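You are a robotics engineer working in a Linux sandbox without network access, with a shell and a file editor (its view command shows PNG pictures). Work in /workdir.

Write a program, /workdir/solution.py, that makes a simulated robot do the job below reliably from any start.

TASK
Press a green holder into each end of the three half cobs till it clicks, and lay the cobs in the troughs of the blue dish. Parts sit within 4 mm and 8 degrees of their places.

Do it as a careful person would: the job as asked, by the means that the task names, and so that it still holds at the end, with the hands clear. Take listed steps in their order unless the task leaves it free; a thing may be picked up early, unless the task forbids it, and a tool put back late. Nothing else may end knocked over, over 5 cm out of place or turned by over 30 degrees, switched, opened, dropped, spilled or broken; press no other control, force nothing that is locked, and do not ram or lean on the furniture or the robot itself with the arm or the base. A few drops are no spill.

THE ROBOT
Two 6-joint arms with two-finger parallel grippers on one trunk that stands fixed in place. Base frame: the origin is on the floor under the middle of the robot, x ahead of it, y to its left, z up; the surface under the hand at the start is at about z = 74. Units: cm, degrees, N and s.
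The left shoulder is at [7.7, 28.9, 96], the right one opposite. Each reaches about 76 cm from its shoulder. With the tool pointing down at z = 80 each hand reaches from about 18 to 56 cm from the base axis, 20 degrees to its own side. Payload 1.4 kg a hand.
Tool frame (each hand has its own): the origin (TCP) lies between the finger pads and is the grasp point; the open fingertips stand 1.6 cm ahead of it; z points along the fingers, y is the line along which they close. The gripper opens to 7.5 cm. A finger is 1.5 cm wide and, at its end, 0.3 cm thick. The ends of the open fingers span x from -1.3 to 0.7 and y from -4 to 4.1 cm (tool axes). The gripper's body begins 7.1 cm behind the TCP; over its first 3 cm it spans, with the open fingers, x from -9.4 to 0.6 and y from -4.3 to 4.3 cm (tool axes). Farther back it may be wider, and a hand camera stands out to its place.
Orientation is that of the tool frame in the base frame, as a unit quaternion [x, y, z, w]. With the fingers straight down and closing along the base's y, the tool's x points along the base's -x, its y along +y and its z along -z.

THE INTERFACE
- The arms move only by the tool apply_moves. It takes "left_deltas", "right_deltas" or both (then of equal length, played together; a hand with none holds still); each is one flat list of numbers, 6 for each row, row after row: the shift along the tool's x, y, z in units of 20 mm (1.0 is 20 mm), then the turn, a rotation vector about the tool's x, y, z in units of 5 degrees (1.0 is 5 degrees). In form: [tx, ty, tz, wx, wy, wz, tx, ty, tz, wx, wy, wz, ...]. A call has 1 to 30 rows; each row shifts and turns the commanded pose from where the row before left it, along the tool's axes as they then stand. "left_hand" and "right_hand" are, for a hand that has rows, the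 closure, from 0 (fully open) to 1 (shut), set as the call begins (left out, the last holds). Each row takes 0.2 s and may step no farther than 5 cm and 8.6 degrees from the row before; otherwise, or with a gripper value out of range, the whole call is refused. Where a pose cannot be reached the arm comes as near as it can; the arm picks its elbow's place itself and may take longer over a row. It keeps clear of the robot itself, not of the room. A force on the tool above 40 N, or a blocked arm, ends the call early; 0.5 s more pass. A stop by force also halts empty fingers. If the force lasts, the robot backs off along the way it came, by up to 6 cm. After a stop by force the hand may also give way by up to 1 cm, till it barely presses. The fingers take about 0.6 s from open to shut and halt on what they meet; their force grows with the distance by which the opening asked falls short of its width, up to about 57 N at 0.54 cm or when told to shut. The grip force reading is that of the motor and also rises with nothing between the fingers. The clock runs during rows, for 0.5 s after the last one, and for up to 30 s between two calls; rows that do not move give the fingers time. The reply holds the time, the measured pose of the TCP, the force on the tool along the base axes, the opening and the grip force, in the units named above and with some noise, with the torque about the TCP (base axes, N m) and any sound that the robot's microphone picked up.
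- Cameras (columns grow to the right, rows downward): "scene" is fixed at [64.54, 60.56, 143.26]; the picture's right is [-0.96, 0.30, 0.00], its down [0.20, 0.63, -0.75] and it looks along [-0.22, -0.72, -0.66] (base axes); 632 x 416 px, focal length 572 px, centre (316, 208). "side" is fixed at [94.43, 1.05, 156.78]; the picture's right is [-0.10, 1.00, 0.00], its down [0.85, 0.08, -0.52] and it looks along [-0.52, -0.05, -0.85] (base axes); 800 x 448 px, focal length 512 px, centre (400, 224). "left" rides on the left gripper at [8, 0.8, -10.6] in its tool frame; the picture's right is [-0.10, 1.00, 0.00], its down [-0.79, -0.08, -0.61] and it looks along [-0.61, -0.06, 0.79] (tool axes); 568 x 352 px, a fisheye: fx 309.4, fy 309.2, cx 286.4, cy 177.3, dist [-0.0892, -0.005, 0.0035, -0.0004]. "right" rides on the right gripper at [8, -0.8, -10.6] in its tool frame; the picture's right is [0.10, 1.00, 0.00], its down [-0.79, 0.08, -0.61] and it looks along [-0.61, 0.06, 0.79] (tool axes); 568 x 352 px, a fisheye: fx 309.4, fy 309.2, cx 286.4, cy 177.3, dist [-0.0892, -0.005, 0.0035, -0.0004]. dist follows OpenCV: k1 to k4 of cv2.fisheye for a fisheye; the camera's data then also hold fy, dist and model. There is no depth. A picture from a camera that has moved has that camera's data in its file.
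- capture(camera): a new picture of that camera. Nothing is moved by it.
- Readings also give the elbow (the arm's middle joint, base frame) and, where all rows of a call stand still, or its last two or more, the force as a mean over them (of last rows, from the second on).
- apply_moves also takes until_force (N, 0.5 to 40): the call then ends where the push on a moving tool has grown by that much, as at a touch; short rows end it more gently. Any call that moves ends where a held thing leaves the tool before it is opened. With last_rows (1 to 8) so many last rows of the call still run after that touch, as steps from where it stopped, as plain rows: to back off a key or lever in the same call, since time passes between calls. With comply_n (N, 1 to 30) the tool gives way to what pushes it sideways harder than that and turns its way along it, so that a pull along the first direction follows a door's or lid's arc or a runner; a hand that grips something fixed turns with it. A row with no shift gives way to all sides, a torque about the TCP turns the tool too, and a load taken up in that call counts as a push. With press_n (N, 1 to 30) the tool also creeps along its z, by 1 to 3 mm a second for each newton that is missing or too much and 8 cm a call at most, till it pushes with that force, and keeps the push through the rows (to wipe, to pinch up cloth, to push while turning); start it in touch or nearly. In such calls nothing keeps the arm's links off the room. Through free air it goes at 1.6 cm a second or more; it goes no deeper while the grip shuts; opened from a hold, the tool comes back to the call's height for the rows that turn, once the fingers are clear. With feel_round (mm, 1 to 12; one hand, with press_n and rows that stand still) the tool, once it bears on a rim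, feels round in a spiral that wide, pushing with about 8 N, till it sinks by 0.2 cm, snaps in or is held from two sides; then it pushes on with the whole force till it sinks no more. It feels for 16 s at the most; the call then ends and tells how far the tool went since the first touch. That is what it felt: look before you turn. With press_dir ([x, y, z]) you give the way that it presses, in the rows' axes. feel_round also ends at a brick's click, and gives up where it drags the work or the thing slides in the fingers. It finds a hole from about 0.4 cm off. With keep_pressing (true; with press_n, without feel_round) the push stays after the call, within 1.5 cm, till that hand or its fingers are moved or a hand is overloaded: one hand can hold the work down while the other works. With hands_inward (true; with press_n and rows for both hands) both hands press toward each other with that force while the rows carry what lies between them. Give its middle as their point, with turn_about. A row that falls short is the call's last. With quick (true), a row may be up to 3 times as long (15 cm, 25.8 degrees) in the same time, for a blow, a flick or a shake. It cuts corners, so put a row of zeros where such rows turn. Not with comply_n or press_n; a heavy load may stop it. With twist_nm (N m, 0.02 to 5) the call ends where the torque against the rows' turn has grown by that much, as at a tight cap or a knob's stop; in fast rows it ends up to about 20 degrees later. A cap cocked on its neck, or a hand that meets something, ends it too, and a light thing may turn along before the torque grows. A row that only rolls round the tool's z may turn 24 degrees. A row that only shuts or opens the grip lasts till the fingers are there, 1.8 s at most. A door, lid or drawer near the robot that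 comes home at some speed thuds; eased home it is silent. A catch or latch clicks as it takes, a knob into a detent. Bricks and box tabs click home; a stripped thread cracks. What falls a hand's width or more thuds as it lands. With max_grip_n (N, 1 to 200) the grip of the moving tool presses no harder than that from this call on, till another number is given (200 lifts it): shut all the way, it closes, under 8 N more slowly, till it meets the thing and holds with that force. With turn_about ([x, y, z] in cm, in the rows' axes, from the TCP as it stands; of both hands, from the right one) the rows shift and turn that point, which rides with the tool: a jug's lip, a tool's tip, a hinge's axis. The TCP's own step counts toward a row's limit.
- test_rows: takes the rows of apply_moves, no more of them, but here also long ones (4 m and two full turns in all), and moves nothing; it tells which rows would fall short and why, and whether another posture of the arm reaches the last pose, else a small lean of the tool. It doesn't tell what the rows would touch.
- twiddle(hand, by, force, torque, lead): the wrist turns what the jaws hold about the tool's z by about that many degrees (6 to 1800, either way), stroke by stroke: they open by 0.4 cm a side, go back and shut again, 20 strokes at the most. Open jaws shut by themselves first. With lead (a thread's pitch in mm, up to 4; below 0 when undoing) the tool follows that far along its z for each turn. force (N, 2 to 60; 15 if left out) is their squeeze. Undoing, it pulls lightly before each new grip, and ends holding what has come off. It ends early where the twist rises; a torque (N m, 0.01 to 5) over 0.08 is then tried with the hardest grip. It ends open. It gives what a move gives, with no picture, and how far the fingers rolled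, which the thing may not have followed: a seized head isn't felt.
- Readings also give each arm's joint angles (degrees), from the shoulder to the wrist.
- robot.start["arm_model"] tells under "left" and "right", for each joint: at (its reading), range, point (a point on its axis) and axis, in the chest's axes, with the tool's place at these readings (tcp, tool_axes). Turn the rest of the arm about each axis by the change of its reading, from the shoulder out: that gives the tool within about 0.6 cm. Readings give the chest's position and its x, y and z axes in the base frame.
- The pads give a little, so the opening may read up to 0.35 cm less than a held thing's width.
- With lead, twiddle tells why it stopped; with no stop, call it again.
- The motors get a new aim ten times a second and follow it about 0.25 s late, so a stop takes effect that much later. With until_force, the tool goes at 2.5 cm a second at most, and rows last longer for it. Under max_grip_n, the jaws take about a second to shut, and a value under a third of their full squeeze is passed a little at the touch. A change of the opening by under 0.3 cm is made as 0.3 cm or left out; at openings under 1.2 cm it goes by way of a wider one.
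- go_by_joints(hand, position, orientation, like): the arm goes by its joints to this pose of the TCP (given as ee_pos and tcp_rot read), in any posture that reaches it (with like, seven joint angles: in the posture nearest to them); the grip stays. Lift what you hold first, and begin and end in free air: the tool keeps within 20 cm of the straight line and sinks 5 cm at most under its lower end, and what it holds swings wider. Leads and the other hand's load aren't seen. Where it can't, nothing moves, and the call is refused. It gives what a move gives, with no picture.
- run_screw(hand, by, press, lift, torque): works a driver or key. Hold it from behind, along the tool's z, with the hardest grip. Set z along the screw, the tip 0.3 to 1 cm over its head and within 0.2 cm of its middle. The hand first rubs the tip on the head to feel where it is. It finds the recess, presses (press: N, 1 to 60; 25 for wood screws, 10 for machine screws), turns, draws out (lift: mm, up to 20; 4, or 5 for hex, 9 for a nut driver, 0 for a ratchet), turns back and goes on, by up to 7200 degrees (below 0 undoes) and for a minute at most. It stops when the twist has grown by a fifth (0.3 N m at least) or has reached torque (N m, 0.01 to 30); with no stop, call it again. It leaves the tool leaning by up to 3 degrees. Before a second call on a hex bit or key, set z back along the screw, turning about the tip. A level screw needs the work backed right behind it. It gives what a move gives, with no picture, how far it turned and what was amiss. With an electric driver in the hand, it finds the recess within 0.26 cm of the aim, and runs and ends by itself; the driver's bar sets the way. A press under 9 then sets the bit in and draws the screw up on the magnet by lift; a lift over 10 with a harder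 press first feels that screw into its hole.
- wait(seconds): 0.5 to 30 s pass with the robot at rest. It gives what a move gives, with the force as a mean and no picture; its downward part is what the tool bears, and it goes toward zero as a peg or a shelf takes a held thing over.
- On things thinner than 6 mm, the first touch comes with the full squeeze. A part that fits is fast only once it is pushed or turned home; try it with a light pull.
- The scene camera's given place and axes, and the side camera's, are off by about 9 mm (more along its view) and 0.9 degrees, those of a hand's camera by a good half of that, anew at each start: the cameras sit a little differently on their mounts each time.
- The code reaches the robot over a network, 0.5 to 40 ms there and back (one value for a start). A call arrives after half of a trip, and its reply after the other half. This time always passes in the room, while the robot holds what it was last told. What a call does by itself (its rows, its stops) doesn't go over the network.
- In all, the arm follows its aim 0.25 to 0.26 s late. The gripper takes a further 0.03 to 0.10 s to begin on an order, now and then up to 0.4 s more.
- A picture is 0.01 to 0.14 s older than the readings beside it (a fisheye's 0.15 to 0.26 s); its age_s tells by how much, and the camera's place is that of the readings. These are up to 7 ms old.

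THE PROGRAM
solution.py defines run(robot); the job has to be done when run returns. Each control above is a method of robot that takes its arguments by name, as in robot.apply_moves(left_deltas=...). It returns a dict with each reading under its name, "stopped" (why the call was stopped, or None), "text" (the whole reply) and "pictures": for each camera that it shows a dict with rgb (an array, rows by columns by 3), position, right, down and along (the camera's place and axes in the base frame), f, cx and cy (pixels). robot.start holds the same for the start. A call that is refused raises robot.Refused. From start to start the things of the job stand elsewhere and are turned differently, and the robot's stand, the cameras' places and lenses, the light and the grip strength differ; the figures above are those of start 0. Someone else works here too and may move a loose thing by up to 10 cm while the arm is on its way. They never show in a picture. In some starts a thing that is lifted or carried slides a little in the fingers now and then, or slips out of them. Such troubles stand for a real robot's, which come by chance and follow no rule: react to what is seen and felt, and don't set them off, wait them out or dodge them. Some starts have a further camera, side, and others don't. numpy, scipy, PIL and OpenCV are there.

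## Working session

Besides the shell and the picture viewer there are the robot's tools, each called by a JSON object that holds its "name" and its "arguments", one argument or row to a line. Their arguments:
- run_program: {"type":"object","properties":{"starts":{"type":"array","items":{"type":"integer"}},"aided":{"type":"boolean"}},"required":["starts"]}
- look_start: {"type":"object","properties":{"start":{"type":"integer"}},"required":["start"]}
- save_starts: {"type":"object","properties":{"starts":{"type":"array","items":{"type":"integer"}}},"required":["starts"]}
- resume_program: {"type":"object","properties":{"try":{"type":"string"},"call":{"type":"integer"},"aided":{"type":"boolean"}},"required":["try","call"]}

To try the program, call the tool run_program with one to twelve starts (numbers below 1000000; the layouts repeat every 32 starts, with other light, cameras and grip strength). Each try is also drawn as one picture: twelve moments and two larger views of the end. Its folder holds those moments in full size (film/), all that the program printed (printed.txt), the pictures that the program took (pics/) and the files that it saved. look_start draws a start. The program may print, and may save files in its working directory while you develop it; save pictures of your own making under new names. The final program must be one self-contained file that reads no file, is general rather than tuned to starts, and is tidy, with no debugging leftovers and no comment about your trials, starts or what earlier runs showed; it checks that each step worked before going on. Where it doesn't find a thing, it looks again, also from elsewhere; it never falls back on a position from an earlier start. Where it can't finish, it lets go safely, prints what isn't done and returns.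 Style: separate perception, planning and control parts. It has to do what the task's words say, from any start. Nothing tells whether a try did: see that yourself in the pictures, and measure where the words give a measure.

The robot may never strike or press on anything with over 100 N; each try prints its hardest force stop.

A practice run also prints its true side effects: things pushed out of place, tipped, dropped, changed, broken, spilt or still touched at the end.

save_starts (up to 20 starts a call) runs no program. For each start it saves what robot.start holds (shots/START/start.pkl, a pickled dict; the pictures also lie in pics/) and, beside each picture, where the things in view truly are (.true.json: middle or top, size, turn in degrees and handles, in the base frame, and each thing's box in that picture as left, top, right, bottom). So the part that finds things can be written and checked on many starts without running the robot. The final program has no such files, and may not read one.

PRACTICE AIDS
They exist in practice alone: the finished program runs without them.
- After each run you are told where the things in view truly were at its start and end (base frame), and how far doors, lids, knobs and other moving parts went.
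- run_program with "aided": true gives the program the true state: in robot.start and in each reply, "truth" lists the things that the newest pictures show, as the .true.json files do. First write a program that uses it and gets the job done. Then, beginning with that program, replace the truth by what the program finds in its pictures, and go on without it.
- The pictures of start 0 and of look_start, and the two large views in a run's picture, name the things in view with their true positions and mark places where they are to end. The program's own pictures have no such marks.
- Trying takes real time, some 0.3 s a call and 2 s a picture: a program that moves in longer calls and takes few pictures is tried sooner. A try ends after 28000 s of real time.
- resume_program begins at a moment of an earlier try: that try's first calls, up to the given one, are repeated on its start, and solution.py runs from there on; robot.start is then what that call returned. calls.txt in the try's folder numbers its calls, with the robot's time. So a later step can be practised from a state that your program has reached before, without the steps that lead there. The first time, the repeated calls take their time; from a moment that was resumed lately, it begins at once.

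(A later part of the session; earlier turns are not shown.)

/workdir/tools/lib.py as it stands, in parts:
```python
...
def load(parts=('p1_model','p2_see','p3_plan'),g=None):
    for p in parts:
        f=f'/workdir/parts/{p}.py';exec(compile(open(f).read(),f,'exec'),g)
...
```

{"name": "run_program", "arguments": {
  "starts": [47,0,2,3,5,8,14,18,31],
  "aided": true
}}

```text
start 47: the program ran to its end; ended at 1039 s after 640 calls; force stops 0; side effects: none; picture: runs/020_start47/film.png
truly, at the start (base frame, cm): corn dish middle [59.2, -6.0, 75.0], turned -133.0 degrees; half corn cob middle [60.4, 19.6, 76.2], turned -141.0 degrees; half corn cob middle [49.4, 8.8, 76.2], turned -150.0 degrees; half corn cob middle [33.0, -11.2, 76.2], turned -179.0 degrees; corn holder middle [73.2, 11.7, 74.9], turned -86.0 degrees; corn holder middle [66.0, 9.5, 74.9], turned -38.0 degrees; corn holder middle [72.9, -0.3, 74.9], turned -130.0 degrees; corn holder middle [42.3, -8.1, 74.9], turned -33.0 degrees; corn holder middle [42.8, -18.9, 74.9], turned 34.0 degrees; corn holder middle [53.4, -22.8, 74.9], turned 57.0 degrees; crooked bamboo piece middle [26.7, -20.4, 75.0], turned -45.0 degrees; zigzag bamboo piece middle [34.9, -29.9, 75.0], turned -133.0 degrees; hooked bamboo piece middle [17.5, -23.9, 75.0], turned -131.0 degrees; tee bamboo piece middle [24.0, -32.2, 75.0], turned -47.0 degrees; thick bamboo piece middle [32.2, -40.4, 75.0], turned 41.0 degrees; long bamboo piece middle [12.2, -33.2, 75.0], turned -132.0 degrees
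truly, at the end (base frame, cm): corn dish middle [59.2, -6.0, 75.0], turned -133.0 degrees; half corn cob middle [54.5, -1.5, 77.0], turned -133.0 degrees; half corn cob middle [59.3, -6.0, 76.9], turned -133.0 degrees; half corn cob middle [64.0, -10.6, 76.9], turned -133.0 degrees; corn holder middle [50.3, -6.0, 76.9], turned -43.0 degrees; corn holder middle [55.1, -10.6, 76.9], turned -43.0 degrees; corn holder middle [63.5, -1.5, 76.9], turned -43.0 degrees; corn holder middle [68.2, -6.0, 76.9], turned -43.0 degrees; corn holder middle [58.7, 3.1, 76.9], turned -43.0 degrees; corn holder middle [59.7, -15.2, 76.9], turned 137.0 degrees; zigzag bamboo piece middle [34.9, -29.9, 75.0], turned -133.0 degrees; tee bamboo piece middle [24.0, -32.2, 75.0], turned -47.0 degrees; crooked bamboo piece middle [26.7, -20.4, 75.0], turned -45.0 degrees; thick bamboo piece middle [32.2, -40.4, 75.0], turned 41.0 degrees; hooked bamboo piece middle [17.5, -23.9, 75.0], turned -131.0 degrees; long bamboo piece middle [12.2, -33.2, 75.0], turned -132.0 degrees
cpu 113 snaps 6 ['Trouble: a holder is not where it was', 'Trouble: a holder is not where it was', 'Done.']

start 0: the program ran to its end; ended at 718 s after 463 calls; force stops 0; side effects: none; picture: runs/020_start0/film.png
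truly, at the start (base frame, cm): corn dish middle [52.3, -9.2, 75.0], turned -138.0 degrees; half corn cob middle [54.2, 15.4, 76.2], turned -163.0 degrees; half corn cob middle [39.1, -0.3, 76.2], turned -131.0 degrees; half corn cob middle [29.1, -11.1, 76.2], turned -72.0 degrees; corn holder middle [46.5, 7.9, 74.9], turned -121.0 degrees; corn holder middle [63.3, 2.4, 74.9], turned -92.0 degrees; corn holder middle [74.4, -1.6, 74.9], turned -121.0 degrees; corn holder middle [44.9, -20.5, 74.9], turned -25.0 degrees; corn holder middle [36.4, -27.7, 74.9], turned 5.0 degrees; corn holder middle [40.0, -32.0, 74.9], turned 56.0 degrees; crooked bamboo piece middle [19.6, -27.5, 75.0], turned -45.0 degrees; zigzag bamboo piece middle [27.8, -37.0, 75.0], turned -133.0 degrees; tee bamboo piece middle [17.0, -39.3, 75.0], turned -47.0 degrees; leaflet middle [66.6, -29.2, 87.3], turned -137.0 degrees; thick bamboo piece middle [25.1, -47.4, 75.0], turned 41.0 degrees
truly, at the end (base frame, cm): corn dish middle [52.3, -9.2, 75.0], turned -138.0 degrees; half corn cob middle [47.8, -4.3, 76.9], turned 42.0 degrees; half corn cob middle [56.6, -14.2, 76.9], turned -138.0 degrees; half corn cob middle [52.4, -9.3, 77.0], turned -137.0 degrees; corn holder middle [52.0, -18.3, 76.9], turned -48.0 degrees; corn holder middle [61.2, -10.0, 76.9], turned -48.0 degrees; corn holder middle [43.2, -8.5, 76.9], turned -48.0 degrees; corn holder middle [47.8, -13.5, 76.9], turned -47.0 degrees; corn holder middle [57.0, -5.1, 76.9], turned -47.0 degrees; corn holder middle [52.4, -0.2, 76.9], turned -48.0 degrees; zigzag bamboo piece middle [27.8, -37.0, 75.0], turned -133.0 degrees; crooked bamboo piece middle [19.6, -27.5, 75.0], turned -45.0 degrees; thick bamboo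 piece middle [25.1, -47.4, 75.0], turned 41.0 degrees; tee bamboo piece middle [17.0, -39.3, 75.0], turned -47.0 degrees; hooked bamboo piece middle [10.5, -31.0, 75.0], turned -131.0 degrees; leaflet middle [66.6, -29.2, 87.3], turned -137.0 degrees
cpu 33 snaps 6 ['Done.']

start 2: the program ran to its end; ended at 100 s after 99 calls; force stops 1, the hardest at 40 N; side effects: none; picture: runs/020_start2/film.png
truly, at the start (base frame, cm): corn dish middle [51.8, -11.7, 75.0], turned -135.0 degrees; half corn cob middle [56.2, 13.9, 76.2], turned 91.0 degrees; half corn cob middle [42.4, 2.9, 76.2], turned -113.0 degrees; half corn cob middle [30.6, -9.3, 76.2], turned 49.0 degrees; corn holder middle [65.8, 6.0, 74.9], turned -114.0 degrees; corn holder middle [59.6, -1.4, 74.9], turned -65.0 degrees; corn holder middle [72.3, -1.8, 74.9], turned -144.0 degrees; corn holder middle [37.1, -15.9, 74.9], turned -24.0 degrees; corn holder middle [32.9, -28.9, 74.9], turned 45.0 degrees; corn holder middle [45.6, -28.0, 74.9], turned 52.0 degrees; crooked bamboo piece middle [19.6, -27.5, 75.0], turned -45.0 degrees; zigzag bamboo piece middle [27.8, -37.0, 75.0], turned -133.0 degrees; tee bamboo piece middle [17.0, -39.3, 75.0], turned -47.0 degrees; leaflet middle [69.4, -26.1, 87.3], turned -135.0 degrees; thick bamboo piece middle [25.1, -47.4, 75.0], turned 41.0 degrees
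truly, at the end (base frame, cm): corn dish middle [51.8, -11.7, 75.0], turned -135.0 degrees; half corn cob middle [56.2, 13.9, 76.2], turned 91.0 degrees; half corn cob middle [42.4, 2.9, 76.2], turned -113.0 degrees; half corn cob middle [30.6, -9.3, 76.2], turned 49.0 degrees; corn holder middle [65.8, 6.0, 74.9], turned -114.0 degrees; corn holder middle [59.6, -1.4, 74.9], turned -65.0 degrees; corn holder middle [72.3, -1.8, 74.9], turned -144.0 degrees; corn holder middle [37.1, -15.9, 74.9], turned -24.0 degrees; corn holder middle [32.9, -28.9, 74.9], turned 45.0 degrees; corn holder middle [45.6, -28.0, 74.9], turned 52.0 degrees; zigzag bamboo piece middle [27.8, -37.0, 75.0], turned -133.0 degrees; crooked bamboo piece middle [19.6, -27.5, 75.0], turned -45.0 degrees; tee bamboo piece middle [17.0, -39.3, 75.0], turned -47.0 degrees; thick bamboo piece middle [25.1, -47.4, 75.0], turned 41.0 degrees; leaflet middle [69.4, -26.1, 87.3], turned -135.0 degrees; iron frame middle [11.0, -54.8, 74.9], turned -135.0 degrees
cpu 5 snaps 0 ['Trouble: stopped in row 20 (left hand): the arm was blocked (forearm o', 'Trouble: the left arm did not get to where it was sent', 'Trouble: stopped in row 12 (left hand): the force on the tool passed i', 'Trouble: stopped in row 5 (left hand): the arm was blocked (forearm on', 'Trouble: the left arm did not get to where it was sent', 'Trouble: stopped in row 17 (left hand): the arm was blocked (hand on s', 'Trouble: stopped in row 13 (left hand): the arm was blocked (hand on s', 'Trouble: stopped in row 12 (left hand): the arm was blocked; the comma']

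start 3: the program ran to its end; ended at 729 s after 448 calls; force stops 0; side effects: none; picture: runs/020_start3/film.png
truly, at the start (base frame, cm): corn dish middle [53.3, -4.4, 75.0], turned -134.0 degrees; half corn cob middle [58.2, 24.1, 76.2], turned 0.0 degrees; half corn cob middle [47.1, 13.5, 76.2], turned -138.0 degrees; half corn cob middle [27.8, -4.3, 76.2], turned -152.0 degrees; corn holder middle [68.7, 15.1, 74.9], turned -114.0 degrees; corn holder middle [64.7, 0.5, 74.9], turned -59.0 degrees; corn holder middle [68.7, 7.1, 74.9], turned -158.0 degrees; corn holder middle [43.9, -9.3, 74.9], turned -43.0 degrees; corn holder middle [33.6, -18.0, 74.9], turned 35.0 degrees; corn holder middle [38.9, -22.8, 74.9], turned 91.0 degrees; crooked bamboo piece middle [19.6, -20.4, 75.0], turned -45.0 degrees; zigzag bamboo piece middle [27.8, -29.9, 75.0], turned -133.0 degrees; tee bamboo piece middle [17.0, -32.2, 75.0], turned -47.0 degrees; thick bamboo piece middle [25.1, -40.4, 75.0], turned 41.0 degrees; leaflet middle [69.0, -20.3, 87.3], turned -136.0 degrees; iron frame middle [11.0, -47.7, 74.9], turned -135.0 degrees
truly, at the end (base frame, cm): corn dish middle [53.3, -4.4, 75.0], turned -134.0 degrees; half corn cob middle [53.3, -4.4, 76.9], turned -133.0 degrees; half corn cob middle [58.1, -8.8, 77.0], turned -135.0 degrees; half corn cob middle [48.5, 0.3, 76.9], turned 46.0 degrees; corn holder middle [62.5, -4.5, 76.9], turned 134.0 degrees; corn holder middle [49.1, -8.9, 76.9], turned -43.0 degrees; corn holder middle [53.7, -13.2, 76.9], turned -45.0 degrees; corn holder middle [44.2, -4.2, 76.9], turned 136.0 degrees; corn holder middle [57.6, 0.2, 76.9], turned 137.0 degrees; corn holder middle [52.8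, 4.8, 76.9], turned 136.0 degrees; zigzag bamboo piece middle [27.8, -29.9, 75.0], turned -133.0 degrees; thick bamboo piece middle [25.1, -40.4, 75.0], turned 41.0 degrees; crooked bamboo piece middle [19.6, -20.4, 75.0], turned -45.0 degrees; tee bamboo piece middle [17.0, -32.2, 75.0], turned -47.0 degrees; iron frame middle [11.0, -47.7, 74.9], turned -135.0 degrees; leaflet middle [26.6, -63.4, 87.3], turned -135.0 degrees
cpu 45 snaps 6 ['Done.']

start 5: the program ran to its end; ended at 871 s after 551 calls; force stops 0; side effects: none; picture: runs/020_start5/film.png
truly, at the start (base frame, cm): corn dish middle [56.8, -1.6, 75.0], turned -135.0 degrees; half corn cob middle [57.8, 24.0, 76.2], turned 46.0 degrees; half corn cob middle [45.0, 14.7, 76.2], turned -129.0 degrees; half corn cob middle [29.2, -3.7, 76.2], turned -49.0 degrees; corn holder middle [68.0, 19.1, 74.9], turned -119.0 degrees; corn holder middle [65.4, 7.6, 74.9], turned -62.0 degrees; corn holder middle [75.6, 14.2, 74.9], turned -148.0 degrees; corn holder middle [42.1, -7.7, 74.9], turned -14.0 degrees; corn holder middle [33.7, -15.8, 74.9], turned 24.0 degrees; corn holder middle [45.1, -21.8, 74.9], turned 66.0 degrees; leaflet middle [30.2, -59.9, 87.3], turned -135.0 degrees; thick bamboo piece middle [28.6, -36.8, 75.0], turned 41.0 degrees; iron frame middle [14.5, -44.2, 74.9], turned -135.0 degrees; tee bamboo piece middle [20.5, -28.7, 75.0], turned -47.0 degrees; zigzag bamboo piece middle [31.3, -26.4, 75.0], turned -133.0 degrees; notched bamboo piece middle [6.8, -58.0, 75.0], turned -42.0 degrees
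truly, at the end (base frame, cm): corn dish middle [56.8, -1.6, 75.0], turned -135.0 degrees; half corn cob middle [56.7, -1.6, 76.9], turned -135.0 degrees; half corn cob middle [52.3, 3.1, 77.0], turned -135.0 degrees; half corn cob middle [61.3, -6.4, 76.9], turned -135.0 degrees; corn holder middle [65.7, -2.0, 76.9], turned -45.0 degrees; corn holder middle [56.9, -10.8, 76.9], turned -45.0 degrees; corn holder middle [56.7, 7.5, 77.0], turned 135.0 degrees; corn holder middle [52.4, -6.0, 76.9], turned -45.0 degrees; corn holder middle [61.1, 2.8, 76.9], turned 135.0 degrees; corn holder middle [47.9, -1.3, 77.0], turned -45.0 degrees; zigzag bamboo piece middle [31.3, -26.4, 75.0], turned -133.0 degrees; thick bamboo piece middle [28.6, -36.8, 75.0], turned 41.0 degrees; tee bamboo piece middle [20.5, -28.7, 75.0], turned -47.0 degrees; crooked bamboo piece middle [23.1, -16.9, 75.0], turned -45.0 degrees; hooked bamboo piece middle [14.0, -20.4, 75.0], turned -131.0 degrees; leaflet middle [30.2, -59.9, 87.3], turned -135.0 degrees
cpu 63 snaps 6 ['Trouble: stopped in row 7 (left hand): the arm was blocked (arm near t', 'Done.']

start 8: the program ran to its end; ended at 725 s after 457 calls; force stops 0; side effects: none; picture: runs/020_start8/film.png
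truly, at the start (base frame, cm): corn dish middle [53.2, -5.2, 75.0], turned -135.0 degrees; half corn cob middle [53.7, 13.7, 76.2], turned 125.0 degrees; half corn cob middle [41.6, 6.7, 76.2], turned -148.0 degrees; half corn cob middle [28.9, -6.5, 76.2], turned -41.0 degrees; corn holder middle [60.0, 20.1, 74.9], turned -135.0 degrees; corn holder middle [61.9, 3.8, 74.9], turned -49.0 degrees; corn holder middle [68.2, 11.2, 74.9], turned -134.0 degrees; corn holder middle [41.1, -13.6, 74.9], turned -31.0 degrees; corn holder middle [27.4, -14.6, 74.9], turned -2.0 degrees; corn holder middle [44.8, -24.4, 74.9], turned 62.0 degrees; crooked bamboo piece middle [19.6, -20.4, 75.0], turned -45.0 degrees; zigzag bamboo piece middle [27.8, -29.9, 75.0], turned -133.0 degrees; tee bamboo piece middle [17.0, -32.2, 75.0], turned -47.0 degrees; thick bamboo piece middle [25.1, -40.4, 75.0], turned 41.0 degrees; leaflet middle [68.0, -21.7, 87.3], turned -135.0 degrees
truly, at the end (base frame, cm): corn dish middle [53.2, -5.2, 75.0], turned -135.0 degrees; half corn cob middle [48.7, -0.5, 76.9], turned -135.0 degrees; half corn cob middle [57.8, -9.9, 76.9], turned -135.0 degrees; half corn cob middle [53.2, -5.2, 76.9], turned -135.0 degrees; corn holder middle [62.2, -5.5, 76.9], turned -45.0 degrees; corn holder middle [48.8, -9.7, 76.9], turned -45.0 degrees; corn holder middle [53.1, 3.9, 76.9], turned 135.0 degrees; corn holder middle [57.5, -0.8, 76.9], turned 135.0 degrees; corn holder middle [53.4, -14.3, 76.9], turned -45.0 degrees; corn holder middle [44.3, -4.9, 76.9], turned -45.0 degrees; zigzag bamboo piece middle [27.8, -29.9, 75.0], turned -133.0 degrees; thick bamboo piece middle [25.1, -40.4, 75.0], turned 41.0 degrees; crooked bamboo piece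 middle [19.6, -20.4, 75.0], turned -45.0 degrees; tee bamboo piece middle [17.0, -32.2, 75.0], turned -47.0 degrees; leaflet middle [26.6, -63.4, 87.3], turned -135.0 degrees; iron frame middle [11.0, -47.7, 74.9], turned -135.0 degrees
cpu 46 snaps 6 ['Done.']

start 14: the program ran to its end; ended at 698 s after 448 calls; force stops 0; side effects: none; picture: runs/020_start14/film.png
truly, at the start (base frame, cm): corn dish middle [50.1, 35.7, 75.0], turned -86.0 degrees; half corn cob middle [34.1, 53.4, 76.2], turned -107.0 degrees; half corn cob middle [32.2, 32.5, 76.2], turned -100.0 degrees; half corn cob middle [33.6, 14.0, 76.2], turned -36.0 degrees; corn holder middle [42.8, 56.0, 74.9], turned -46.0 degrees; corn holder middle [49.5, 47.9, 74.9], turned -14.0 degrees; corn holder middle [52.4, 56.5, 74.9], turned -136.0 degrees; corn holder middle [44.9, 22.8, 74.9], turned -4.0 degrees; corn holder middle [56.1, 7.2, 74.9], turned 92.0 degrees; corn holder middle [55.3, 16.6, 74.9], turned 130.0 degrees; crooked bamboo piece middle [38.3, -0.6, 75.0], turned 0.0 degrees; hooked bamboo piece middle [34.3, -9.5, 75.0], turned -86.0 degrees; tee bamboo piece middle [44.8, -10.8, 75.0], turned -2.0 degrees; long bamboo piece middle [37.1, -19.8, 75.0], turned -87.0 degrees; zigzag bamboo piece middle [50.8, -1.5, 75.0], turned -88.0 degrees; thick bamboo piece middle [56.3, -10.8, 75.0], turned 86.0 degrees
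truly, at the end (base frame, cm): corn dish middle [50.0, 35.7, 75.0], turned -86.0 degrees; half corn cob middle [34.1, 22.3, 76.3], turned -105.0 degrees; half corn cob middle [50.1, 35.8, 76.9], turned 94.0 degrees; half corn cob middle [43.5, 35.4, 77.0], turned -86.0 degrees; corn holder middle [35.7, 28.3, 76.2], turned 165.0 degrees; corn holder middle [43.1, 41.6, 77.0], turned 4.0 degrees; corn holder middle [32.5, 16.3, 76.2], turned -15.0 degrees; corn holder middle [50.5, 29.6, 76.9], turned 4.0 degrees; corn holder middle [49.7, 42.0, 76.9], turned 4.0 degrees; corn holder middle [43.9, 29.2, 76.9], turned 4.0 degrees; square bamboo piece middle [36.0, -33.2, 75.0], turned -82.0 degrees; long bamboo piece middle [37.1, -19.8, 75.0], turned -87.0 degrees; stepped bamboo piece middle [43.8, -41.2, 75.0], turned -93.0 degrees; iron frame middle [51.5, -26.0, 74.9], turned -90.0 degrees; hooked bamboo piece middle [34.3, -9.5, 75.0], turned -86.0 degrees; tee bamboo piece middle [44.8, -10.8, 75.0], turned -2.0 degrees
cpu 31 snaps 6 ['Not done: a cob has 2 of its 2 holders and lies 13.9 cm off a trough']

start 18: the program ran to its end; ended at 741 s after 463 calls; force stops 0; side effects: none; picture: runs/020_start18/film.png
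truly, at the start (base frame, cm): corn dish middle [46.1, 32.7, 75.0], turned -92.0 degrees; half corn cob middle [29.3, 55.7, 76.2], turned 118.0 degrees; half corn cob middle [26.0, 41.6, 76.2], turned -95.0 degrees; half corn cob middle [29.8, 12.2, 76.2], turned 12.0 degrees; corn holder middle [39.4, 56.7, 74.9], turned -82.0 degrees; corn holder middle [46.9, 44.4, 74.9], turned -16.0 degrees; corn holder middle [54.9, 58.2, 74.9], turned -72.0 degrees; corn holder middle [29.1, 25.2, 74.9], turned 20.0 degrees; corn holder middle [40.9, 10.6, 74.9], turned 89.0 degrees; corn holder middle [51.9, 12.2, 74.9], turned 114.0 degrees; crooked bamboo piece middle [33.3, -0.6, 75.0], turned 0.0 degrees; hooked bamboo piece middle [29.3, -9.5, 75.0], turned -86.0 degrees; tee bamboo piece middle [39.8, -10.8, 75.0], turned -2.0 degrees; zigzag bamboo piece middle [45.8, -1.5, 75.0], turned -88.0 degrees; long bamboo piece middle [32.1, -19.8, 75.0], turned -87.0 degrees; thick bamboo piece middle [51.3, -10.8, 75.0], turned 86.0 degrees
truly, at the end (base frame, cm): corn dish middle [46.1, 32.7, 75.0], turned -92.0 degrees; half corn cob middle [52.8, 32.3, 76.9], turned 88.0 degrees; half corn cob middle [39.6, 32.9, 77.0], turned -92.0 degrees; half corn cob middle [46.2, 32.7, 76.9], turned 88.0 degrees; corn holder middle [39.4, 26.7, 77.0], turned 178.0 degrees; corn holder middle [46.0, 26.5, 76.9], turned 178.0 degrees; corn holder middle [39.8, 39.1, 77.0], turned 178.0 degrees; corn holder middle [52.6, 26.1, 76.9], turned 178.0 degrees; corn holder middle [53.0, 38.5, 76.9], turned 178.0 degrees; corn holder middle [46.3, 38.9, 76.9], turned 178.0 degrees; square bamboo piece middle [31.0, -33.2, 75.0], turned -82.0 degrees; long bamboo piece middle [32.1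, -19.8, 75.0], turned -87.0 degrees; stepped bamboo piece middle [38.8, -41.2, 75.0], turned -93.0 degrees; iron frame middle [46.5, -26.0, 74.9], turned -90.0 degrees; tee bamboo piece middle [39.8, -10.8, 75.0], turned -2.0 degrees; hooked bamboo piece middle [29.3, -9.5, 75.0], turned -86.0 degrees
cpu 44 snaps 6 ['Trouble: a cob is not where it was', 'Done.']

start 31: the program ran to its end; ended at 738 s after 548 calls; force stops 0; side effects: cob is still touched; picture: runs/020_start31/film.png
truly, at the start (base frame, cm): corn dish middle [40.5, 43.1, 75.0], turned -90.0 degrees; half corn cob middle [25.3, 58.2, 76.2], turned -93.0 degrees; half corn cob middle [22.4, 42.7, 76.2], turned 119.0 degrees; half corn cob middle [25.0, 23.3, 76.2], turned 165.0 degrees; corn holder middle [40.0, 62.0, 74.9], turned -64.0 degrees; corn holder middle [33.6, 55.9, 74.9], turned 5.0 degrees; corn holder middle [45.9, 63.6, 74.9], turned -93.0 degrees; corn holder middle [36.0, 30.2, 74.9], turned 25.0 degrees; corn holder middle [39.8, 15.8, 74.9], turned 66.0 degrees; corn holder middle [47.0, 17.4, 74.9], turned 121.0 degrees; crooked bamboo piece middle [28.3, 4.4, 75.0], turned 0.0 degrees; hooked bamboo piece middle [24.3, -4.5, 75.0], turned -86.0 degrees; tee bamboo piece middle [34.8, -5.8, 75.0], turned -2.0 degrees; zigzag bamboo piece middle [40.8, 3.5, 75.0], turned -88.0 degrees; long bamboo piece middle [27.1, -14.8, 75.0], turned -87.0 degrees; thick bamboo piece middle [46.3, -5.8, 75.0], turned 86.0 degrees
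truly, at the end (base frame, cm): corn dish middle [40.7, 46.1, 75.0], turned -91.0 degrees; half corn cob middle [47.4, 46.0, 76.9], turned -91.0 degrees; half corn cob middle [22.4, 42.7, 76.2], turned 119.0 degrees; half corn cob middle [26.7, 58.6, 79.2], turned -134.0 degrees; corn holder middle [40.0, 62.0, 74.9], turned -64.0 degrees; corn holder middle [31.0, 63.1, 79.4], turned 136.0 degrees; corn holder middle [45.9, 63.6, 74.9], turned -93.0 degrees; corn holder middle [22.4, 54.1, 78.9], turned 136.0 degrees; corn holder middle [47.3, 39.8, 76.9], turned 179.0 degrees; corn holder middle [47.5, 52.2, 76.9], turned 179.0 degrees; square bamboo piece middle [26.0, -28.2, 75.0], turned -82.0 degrees; stepped bamboo piece middle [33.8, -36.2, 75.0], turned -93.0 degrees; long bamboo piece middle [27.1, -14.8, 75.0], turned -87.0 degrees; iron frame middle [41.5, -21.0, 74.9], turned -90.0 degrees; notched bamboo piece middle [45.8, -36.2, 75.0], turned 3.0 degrees; hooked bamboo piece middle [24.3, -4.5, 75.0], turned -86.0 degrees
cpu 42 snaps 4 ['Trouble: something is in the way of the left hand', 'Trouble: something is in the way of the left hand', 'Trouble: something is in the way of the left hand', 'Trouble: something is in the way of the left hand', 'Trouble: something is in the way of the left hand', 'Trouble: something is in the way of the left hand', 'Trouble: something is in the way of the left hand', 'Trouble: something is in the way of the left hand']
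```

```bash
cd /workdir && echo == 2; cut -c1-330 runs/020_start2/log.txt | head -30; echo == 5; grep -n "Trouble" -B6 -A4 runs/020_start5/log.txt | cut -c1-330; echo == 14; grep -v "^   held\|attach\|push" runs/020_start14/log.txt | cut -c1-200 | tail -32; echo == 31; grep -n "Trouble" -m3 -B12 -A3 runs/020_start31/log.txt | cut -c1-220
```

```text
== 2
1 t0 survey
   ! 9 stopped in row 20 (left hand): the arm was blocked (forearm on something outside); the commanded pose is now the measured one
   things d10[44. 58.] missing ['cob', 'cob', 'cob', 'holder', 'holder', 'holder', 'holder', 'holder', 'holder']
Trouble: stopped in row 20 (left hand): the arm was blocked (forearm on something outside); the commanded pose is now the measured one
10 t14 recover
14 t14 survey
   things d10[44. 59.] missing ['cob', 'cob', 'cob', 'holder', 'holder', 'holder', 'holder', 'holder', 'holder']
Trouble: the left arm did not get to where it was sent
23 t27 recover
27 t27 survey
   ! 31 stopped in row 12 (left hand): the force on the tool passed its limit at 40 N (the readings are from after the stop); the commanded pose is now the measured one
   things d10[44. 58.] missing ['cob', 'cob', 'cob', 'holder', 'holder', 'holder', 'holder', 'holder', 'holder']
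Trouble: stopped in row 12 (left hand): the force on the tool passed its limit at 40 N (the readings are from after the stop); the commanded pose is now the measured one
32 t34 recover
36 t34 survey
   ! 42 stopped in row 5 (left hand): the arm was blocked (forearm on something outside); the commanded pose is now the measured one
   things d10[44. 58.] missing ['cob', 'cob', 'cob', 'holder', 'holder', 'holder', 'holder', 'holder', 'holder']
Trouble: stopped in row 5 (left hand): the arm was blocked (forearm on something outside); the commanded pose is now the measured one
43 t43 recover
47 t43 survey
   things d10[43. 58.] missing ['cob', 'cob', 'cob', 'holder', 'holder', 'holder', 'holder', 'holder', 'holder']
Trouble: the left arm did not get to where it was sent
56 t58 recover
60 t58 survey
   ! 72 stopped in row 17 (left hand): the arm was blocked (hand on something outside); the commanded pose is now the measured one
   things d10[43. 58.] missing ['cob', 'cob', 'cob', 'holder', 'holder', 'holder', 'holder', 'holder', 'holder']
Trouble: stopped in row 17 (left hand): the arm was blocked (hand on something outside); the commanded pose is now the measured one
73 t77 recover
77 t77 survey
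   ! 81 stopped in row 13 (left hand): the arm was blocked (hand on something outside); the commanded pose is now the measured one
== 5
109-   lying 404 cob m1.00   true-est [-0.33  0.22 -0.06] 
110-   attach [-0.36  0.64] t30.1
111-   held 411 cob m0.80 w4.46 [-0.45  0.65] t30.7  true-est [-0.38  0.13 -0.1 ] hole [2.4 6.4]
112-412 t675 hunt
113-   ! 418 stopped in row 7 (left hand): the arm was blocked (arm near the other arm); the commanded pose is now the measured one
114-   things c11[45. -0.] c12[61. -7.] c13[57. -2.] h15[ 42. -13.]v1.6 h19[58. 14.]v1.9 missing ['dish']
115:Trouble: stopped in row 7 (left hand): the arm was blocked (arm near the other arm); the commanded pose is now the measured one
116-419 t682 recover
117-423 t682 hunt
118-   things c11[45. -0.] c12[61. -7.] c13[57. -2.] h15[ 42. -13.]v1.6 h19[58. 14.]v2.0 d10[57.  3.] missing []
119-427 t682 take L h15[ 42. -13.] slant27/open4.0/sc3.1
== 14
   lying 288 dish m1.00   true-est [ 0.28 -0.72  0.02] 
   lying 300 cob m1.00   true-est [ 0.17 -0.75 -0.12] misfit 0.22 1.7
301 t483 take L c13[34. 54.] slant15/open6.6/sc3.2
   lying 302 cob m0.98   true-est [ 0.39 -0.63 -0.04] 
309 t498 carry L
   lying 318 cob m1.00   true-est [ 0.17 -0.51  0.05] 
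319 t517 take R c13[36. 19.] slant30/open6.6/sc2.5
   lying 321 cob m1.00   true-est [ 0.11 -0.52  0.05] 
329 t535 take L h17[51. 56.] slant20/open4.0/sc3.2
   lying 330 holder m1.00 v0.55  true-est [ 0.36 -0.67 -0.02] 
339 t551 press R L
   ! 360 heard: snap
365 t593 take L h19[43. 56.] slant13/open4.0/sc2.9
   lying 367 holder m1.00 v2.46  true-est [ 0.3  -0.72 -0.02] 
373 t608 press R L
   ! 394 heard: snap
399 t654 lay R
399 t654 set_aside R
399 t654 carry R
   lying 412 cob m0.96   true-est [ 0.22 -0.49  0.05] misfit 13.84 19.5
413 t677 review
   ! 413 left hand out of reach, approached as far as the arm can: row 9 (row 9: the arm would meet the other arm; short by 1.9 cm and 1.0 degrees)
419 t686 hunt
   things d10[50. 36.] c11[50. 36.] c12[43. 36.] c13[34. 23.] missing []
423 t686 review
429 t689 hunt
   things d10[50. 36.] c11[50. 36.] c12[43. 36.] c13[34. 23.] missing []
433 t689 review
439 t693 hunt
   things d10[50. 36.] c11[50. 37.] c12[43. 36.] c13[34. 23.] missing []
443 t693 review
Not done: a cob has 2 of its 2 holders and lies 13.9 cm off a trough
== 31
85-   ! 308 right hand out of reach, approached as far as the arm can: row 1 (row 1: the arm would meet the robot's body; short by 0.4 cm and 1.0 degrees)
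86-   ! 309 right hand out of reach, approached as far as the arm can: row 1 (row 1: the arm would meet the robot's body; short by 0.6 cm and 1.0 degrees)
87-   ! 310 right hand out of reach, approached as far as the arm can: row 1 (row 1: the arm would meet the robot's body; short by 0.6 cm and 1.0 degrees)
88-   ! 311 right hand out of reach, approached as far as the arm can: row 1 (row 1: the arm would meet the robot's body; short by 0.6 cm and 1.0 degrees)
89-   ! 311 heard: snap
90-   push 0:-0.97(-0.1,0.1) 0:-0.63(0.2,0.2) 0:-0.38(-0.1,0.1) 0:-0.10(-0.1,0.1) 0:0.18(-0.2,-0.0) 0:0.47(0.1,-0.1) 0:0.60(-0.1,-0.2) 2:0.97 4:1.11(-0.1,-0.1) 6:1.81(-0.2,0.1) 8:1.95(-0.2,0.1) 10:2.05(-0.2,0.1) 12:2.07(
91-316 t521 hunt
92-   things c11[47. 46.] c12[22. 43.] c13[30. 42.] h17[46. 63.]v1.4 h19[40. 61.]v4.2 d10[41. 46.] missing []
93-320 t521 lay L
94-   held 321 cob m0.79 w4.48 [-0.41  0.36] t0.3  true-est [ 0.1  -0.23  0.05] hole
95-   lying 324 dish m1.00   true-est [ 0.05 -0.37 -0.05] 
96-   settle 326 8 [-0.86  1.07  0.01] [0. 0. 0. 0. 0. 0.]
97:Trouble: something is in the way of the left hand
98-334 t538 recover
99-339 t541 lay L
100-   held 340 cob m0.79 w4.48 [-0.47  0.41] t0.3  true-est [ 0.04 -0.35  0.08] hole
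101-   lying 343 dish m1.00   true-est [ 0.04 -0.39 -0.06] 
102-   settle 345 8 [-0.95  1.05  0.01] [0. 0. 0. 0. 0. 0.]
103:Trouble: something is in the way of the left hand
104-353 t554 recover
105-358 t557 lay L
106-   held 359 cob m0.78 w4.48 [-0.48  0.43] t0.3  true-est [ 0.05 -0.4   0.14] hole
107-   lying 362 dish m1.00   true-est [ 0.02 -0.41 -0.07] 
108-   settle 364 8 [-0.97  1.02  0.08] [0. 0. 0. 0. 0. 0.]
109:Trouble: something is in the way of the left hand
110-372 t570 recover
111-377 t573 lay L
112-   held 378 cob m0.79 w4.48 [-0.5   0.44] t0.3  true-est [ 0.04 -0.37  0.09] hole
```

```bash
cd /workdir && cat > tools/cmdoff.py <<'E'
"""cmdoff.py RUNDIR: measured pose against the integrated rows, round the calls that fell short."""
import pickle,sys,numpy as np
from scipy.spatial.transform import Rotation as R
np.set_printoptions(precision=2,suppress=True,linewidth=200)
L=pickle.load(open(sys.argv[1]+'/rec.pkl','rb'))
def P(r,a):
    T=np.eye(4);T[:3,:3]=R.from_quat(r[a+'_tcp_rot']).as_matrix();T[:3,3]=r[a+'_ee_pos'];return T
for a in('left','right'):
  C=P(L[0][2],a);show=0
  for i,(name,kw,r) in enumerate(L):
    if name!='apply_moves': continue
    for row in np.reshape(kw[a+'_deltas'],(-1,6)):
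        D=np.eye(4);D[:3,3]=row[:3]*2;D[:3,:3]=R.from_rotvec(np.radians(row[3:]*5)).as_matrix();C=C@D
    if r['stopped']: C=P(r,a)
    E=np.linalg.inv(C)@P(r,a);s=[l for l in r['text'].split('\n') if l.startswith(a+' hand out')]
    if s: show=int(sys.argv[2]) if len(sys.argv)>2 else 4
    if show: show-=1;print(a,i,len(kw[a+'_deltas'])//6,E[:3,3],np.degrees(R.from_matrix(E[:3,:3]).as_rotvec()),np.array(r[a+'_joint angles']),s[0][55:] if s else '')
E
python3 tools/cmdoff.py runs/020_start31 4 | cut -c1-260 | head -60; python3 tools/cmdoff.py runs/020_start14 3| cut -c1-260; grep -c "out of reach" runs/019*/log.txt runs/020*/log.txt
```

```text
right 308 5 [12.37  0.67 -8.81] [ 1.03 23.81  2.82] [ 62.8  75.1   0.   65.9 -40.7  67.8 -82.4] an: row 1 (row 1: the arm would meet the robot's body; short by 0.4 cm and 1.0 degrees)
right 309 5 [ 13.47   0.8  -10.3 ] [ 1.25 27.03  3.11] [ 62.8  75.1   0.   65.9 -40.7  67.8 -82.4] an: row 1 (row 1: the arm would meet the robot's body; short by 0.6 cm and 1.0 degrees)
right 310 5 [ 14.45   0.98 -11.87] [ 1.41 30.17  3.51] [ 62.8  75.1   0.   65.9 -40.7  67.8 -82.4] an: row 1 (row 1: the arm would meet the robot's body; short by 0.6 cm and 1.0 degrees)
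right 311 5 [ 15.34   1.15 -13.55] [ 1.57 33.31  3.91] [ 62.7  75.1   0.   65.9 -40.7  67.8 -82.4] an: row 1 (row 1: the arm would meet the robot's body; short by 0.6 cm and 1.0 degrees)
right 312 28 [ 0.44  0.31 -1.7 ] [0.3  1.55 0.26] [ 62.   72.2   0.   72.4 -43.7  69.9 -82.3] 
right 313 4 [-0.28  0.02 -1.52] [ 0.88  1.34 -0.02] [ 61.7  72.3   0.   73.2 -45.2  69.4 -82.3] 
right 314 5 [ 6.23  0.3  -4.49] [ 0.6  11.77  1.56] [ 57.3  72.1   0.   74.1 -44.   75.5 -82.3] 
left 413 11 [-1.22  0.6   1.38] [-0.34  0.22 -0.92] [ -1.2  -6.6   0.  106.6  63.1  89.2  -1. ] n: row 9 (row 9: the arm would meet the other arm; short by 1.9 cm and 1.0 degrees)
left 414 26 [-1.21  0.59  1.39] [-0.34  0.22 -0.92] [ -1.2  -6.6   0.  106.6  63.1  89.2  -1. ] 
left 423 3 [-1.18  0.58  1.29] [-0.33  0.3  -1.05] [ -1.1  -6.6   0.  106.7  63.1  89.2  -0.9] 
runs/019_start1/log.txt:0
runs/019_start15/log.txt:0
runs/019_start19/log.txt:0
runs/019_start20/log.txt:0
runs/019_start26/log.txt:0
runs/019_start28/log.txt:0
runs/020_start0/log.txt:0
runs/020_start14/log.txt:1
runs/020_start18/log.txt:0
runs/020_start2/log.txt:0
runs/020_start3/log.txt:0
runs/020_start31/log.txt:4
runs/020_start47/log.txt:0
runs/020_start5/log.txt:0
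runs/020_start8/log.txt:0
```

```bash
cd /workdir && python3 - <<'E'
import pickle,cv2,numpy as np
L=pickle.load(open('runs/020_start2/rec.pkl','rb'))
ims=[]
for i,(n,k,r) in enumerate(L[:9]):
    for c,p in r['pictures'].items():
        if n=='capture' or i==0: print(i,n,c);ims.append(cv2.resize(cv2.imdecode(p['rgb'],1)[...,::-1],(426,264)))
ims=ims[-6:]
while len(ims)%3: ims.append(ims[0]*0)
cv2.imwrite('out/v.png',np.vstack([np.hstack(ims[i:i+3]) for i in range(0,len(ims),3)]))
E
sed -n 296,322p parts/p4_act.py; sed -n 513,683p parts/p2_see.py
```

```text
0 start scene
0 start right
0 start left
0 start side
3 capture scene
4 capture side
6 capture left
8 capture left
        pictures = []
        for swing in (0, 25, -25):
            for arm in scene.arms:
                driver.follow(arm, [rest(arm, swing)], FULL_OPENING)
            pictures += [driver.capture(camera) for camera in (scene.cameras if swing else scene.fixed)]
            scene.find(pictures, [DISH])
            if scene.dish in scene.things:
                break
        else:
            raise Trouble('the dish was not found')
        scene.confirm(pictures, [])
        scene.map_patch()
        scene.find_leaflet(pictures)
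        for arm in scene.arms:
            for target in scene.around_dish():
                pictures += self.look_at(arm, target)
            self.to_rest(arm)
        scene.find(pictures)
        scene.start_over()
        scene.confirm(pictures, list(scene.things))
        if scene.dish in scene.missing:
            raise Trouble('the dish was not found')
        scene.map_patch()
        scene.find_leaflet(pictures)
        self.surveyed = True

    def hunt(self):
    # ---- finding things

    def colour_share(self, kind, pictures, points):
        """For each point, the share of the pictures that could show it which have the kind's colour there."""
        coloured, views = np.zeros(len(points)), np.zeros(len(points))
        for picture in pictures:
            pixels = picture.pixels(points)
            seen = np.flatnonzero(picture.within(pixels))
            placed = self.placed(self.place_robot(picture)[1])
            screen = [body for thing in self.things if thing is not self.dish for body in thing.bodies(placed[thing][0])]
            screen += [body for bodies in picture.robot.values() for body in bodies]
            seen = seen[~hidden(picture.pose[:3, 3], points[seen], screen, .3)]
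            views[seen] += 1
            coloured[seen] += picture.shows(kind, pixels[seen])
        return coloured / (views + .2)

    def search(self, kind, pictures):
        """Poses on the table, best first, at which the pictures agree on something of the kind's colour and size."""
        cell = .5 if kind is DISH else .3
        middle, half = ((45, 0), 80) if kind is DISH else (self.dish.place()[:2, 3], 45)
        xs, ys = (np.arange(centre - half, centre + half, cell) for centre in middle)
        points = np.stack(np.broadcast_arrays(xs[:, None], ys, TABLE + kind.half_size[Z]), -1)
        share = np.zeros(points.shape[:2], np.float32)
        near = self.outside(points, self.patch) < ROAMING if self.all_seen else share == 0
        share[near] = self.colour_share(kind, pictures, points[near])
        size, rim = np.array(kind.half_size[:2]), .3 * kind.half_size[Y] + .5
        steps = np.arange(1, (np.linalg.norm(size) + rim) / cell + 2) * cell
        steps = np.r_[-steps[::-1], 0, steps]
        turns = np.arange(0, 180, 6) * DEG
        scores = []
        for turn in turns:
            local = np.stack(np.meshgrid(steps, steps, indexing='ij'), -1) @ rot(Z, turn)[:2, :2]
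            beyond = (abs(local) - size).max(-1)
            inside, around = beyond < -.2, (beyond > .3) & (beyond < rim + .3)
            scores.append(cv2.filter2D(share, -1, inside / inside.sum() - around / around.sum()))
        score, turn = np.max(scores, 0), turns[np.argmax(scores, 0)]
        poses = []
        for _ in range(kind.count + 3):
            best = np.unravel_index(score.argmax(), score.shape)
            if score[best] < .35:
                break
            poses.append(shift(*points[best]) @ rot(Z, turn[best]))
            local = transform(inverse(poses[-1]), points)[..., :2]
            score[(abs(local) < size + .8 * size.min()).all(-1)] = 0
        return poses

    def lacks(self, kind):
        return [thing for thing in self.missing if thing.kind is kind]

    def take_up(self, kind, place, pictures):
        """Supposes that a missing thing, the one that was last nearest, lies at this place."""
        thing = min(self.lacks(kind), key=lambda thing: np.linalg.norm(thing.place()[:3, 3] - place[:3, 3]))
        if len(thing.holders) == 1:
            handle = transform(*thing.holders.values(), grid((-1, 0, 1), [0], [0]))
            place = max((place, place @ rot(Z, np.pi)),
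                        key=lambda pose: self.colour_share(HOLDER, pictures, transform(pose, handle)).sum())
        elif place[:3, X] @ thing.place()[:3, X] < 0:
            place = place @ rot(Z, np.pi)
        self.put(thing, place)
        thing.pin_votes, thing.pin_looks = 0.0, 0
        self.missing.remove(thing)
        self.things.append(thing)
        return thing

    def find(self, pictures, kinds=(DISH, COB, HOLDER)):
        """Takes up those missing things whose colour and edges the pictures show."""
        for kind in kinds:
            places = self.search(kind, pictures) if self.lacks(kind) else []
            while places and self.lacks(kind):
                supposed = [self.take_up(kind, places.pop(0), pictures) for _ in self.lacks(kind)[:len(places)]]
                values, covariance = self.filter.save()
                misses = {thing: thing.misses for thing in self.things}
                self.confirm(pictures, supposed)
                for thing, count in misses.items():
                    thing.misses = min(thing.misses, count)
                if set(supposed) & set(self.things):
                    values = self.filter.save()[0]
                self.filter.restore((values, covariance))

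    def confirm(self, pictures, things):
        """Refines everything by the pictures, and drops those of the things that they do not bear out."""
        matches = []
        for picture in pictures:
            self.observe(picture)
            matches.append([thing.match for thing in things])
        for thing, values in zip(things, np.transpose(matches)):
            if (values > .55).sum() <= (values < .3).sum():
                self.lose(thing)
        for thing in things[::-1]:
            if thing in self.things and self.is_double(thing):
                self.lose(thing)

    def is_double(self, thing):
        """Whether a thing's middle lies inside another of its kind."""
        others = [(kind.solids[0], other.place() @ local) for other in self.things if other is not thing
                  for kind, local in other.parts() if kind is thing.kind]
        return clearance(np.r_[thing.place()[:3, 3], 0][None], others) < .4

    def start_over(self):
        """Keeps the present values as a first guess but forgets how sure they were."""
        self.filter.covariance = self.prior.copy()

    # ---- the room

    @staticmethod
    def outside(points, region):
        """How far points lie outside a convex region of the floor plan; negative inside."""
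        return (points[..., :2] @ region[:, :2].T + region[:, 2]).max(-1)

    def dish_ahead(self):
        """The dish's pose on the table, turned so that its y points away from the robot."""
        dish = self.dish.place()
        return shift(*dish[:2, 3], TABLE) @ rot(Z, heading(dish) + (0 if dish[:2, Y] @ dish[:2, 3] > 0 else np.pi))

    def around_dish(self):
        """Points of the table from whose views all of the parts can be seen."""
        return list(transform(self.dish_ahead(), np.array([(0, -4, 0), (-15, -12, 0), (-16, 3, 0), (0, -12, 0),
                                                           (16, 3, 0), (16, -12, 0), (0, 0, 0)], float)))

    def patch_points(self, step):
        low, high = self.footprints.min(0), self.footprints.max(0)
        points = grid(np.arange(low[X], high[X], step), np.arange(low[Y], high[Y], step))
        return points[self.outside(points, self.patch) < -2]

    def map_patch(self):
        """The table surely spans the places where things have lain; the arms stay near that patch and the robot."""
        lying = balls_of([body for thing in self.things if thing.arm is None for body in thing.bodies()])
        rim = lathe([(0, 1)], 8)[:, 1:]
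        points = np.r_[self.footprints, (lying[:, None, :2] + rim * lying[:, None, 3:]).reshape(-1, 2)]
        hull = ConvexHull(points)
        self.footprints, self.patch = points[hull.vertices], hull.equations
        self.all_seen |= not self.missing
        around = (self.footprints[:, None] + 13 * rim).reshape(-1, 2)
        self.fence = ConvexHull(np.r_[around, grid((-25, 40), (-52, 52))]).equations

    def find_leaflet(self, pictures):
        """Walls off the leaflet that leans back behind the dish, at the plane on which the pictures agree best."""
        base = self.dish_ahead()
        options = grid(np.arange(11.5, 21, .5), np.arange(-14, 15, 2) * DEG)
        feet = base @ shift(y=options[:, 0]) @ rot(Z, options[:, 1])
        sheet = transform(feet @ rot(X, -LEAFLET_LEAN), grid(np.arange(-17, 17, .8), [0], np.arange(2, 22, .8)))
        middle = sheet[len(sheet) // 2]
        total, squares, views = np.zeros((3,) + sheet.shape[:2])
        for picture in pictures:
            screen = [body for bodies in picture.robot.values() for body in bodies]
            seen = picture.within(picture.pixels(middle)) & ~hidden(picture.pose[:3, 3], middle, screen, 1)
            ink = cv2.GaussianBlur(np.log(picture.light), None, 1.5)
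            ink = sample(ink - cv2.GaussianBlur(ink, None, 12), picture.pixels(sheet[:, seen])).clip(-.3, .3)
            total[:, seen] += ink
            squares[:, seen] += ink ** 2
            views[:, seen] += 1
        agreement = (total ** 2 - squares).sum(1) / ((squares * (views - 1)).sum(1) + 1e-6)
        self.wall_off(feet[agreement.argmax()] if agreement.max() > .25 else base @ shift(y=options[0, 0]))

    def wall_off(self, foot):
        """Forbids the room behind the leaflet's foot, and beside it behind the farthest part."""
        lying = transform(inverse(foot), balls_of([body for thing in self.things for body in thing.bodies()]))
        self.fixtures = []
        for span in ((-80, -18), (-18, 18), (18, 80)):
            before = lying[(lying[:, X] > span[0] - 2) & (lying[:, X] < span[1] + 2)]
            back = (before[:, Y] + before[:, 3]).max(initial=-1.5) + 1
            self.fixtures.append((box(span, (0, 60), (-40, 36)), foot @ shift(y=back) @ rot(X, -LEAFLET_LEAN)))


def read_pose(reply, arm):
    """The tool's pose as the robot reports it."""
    pose = shift(*reply[arm.name + '_ee_pos'])
    pose[:3, :3] = Rotation.from_quat(reply[arm.name + '_tcp_rot']).as_matrix()
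    return pose
```

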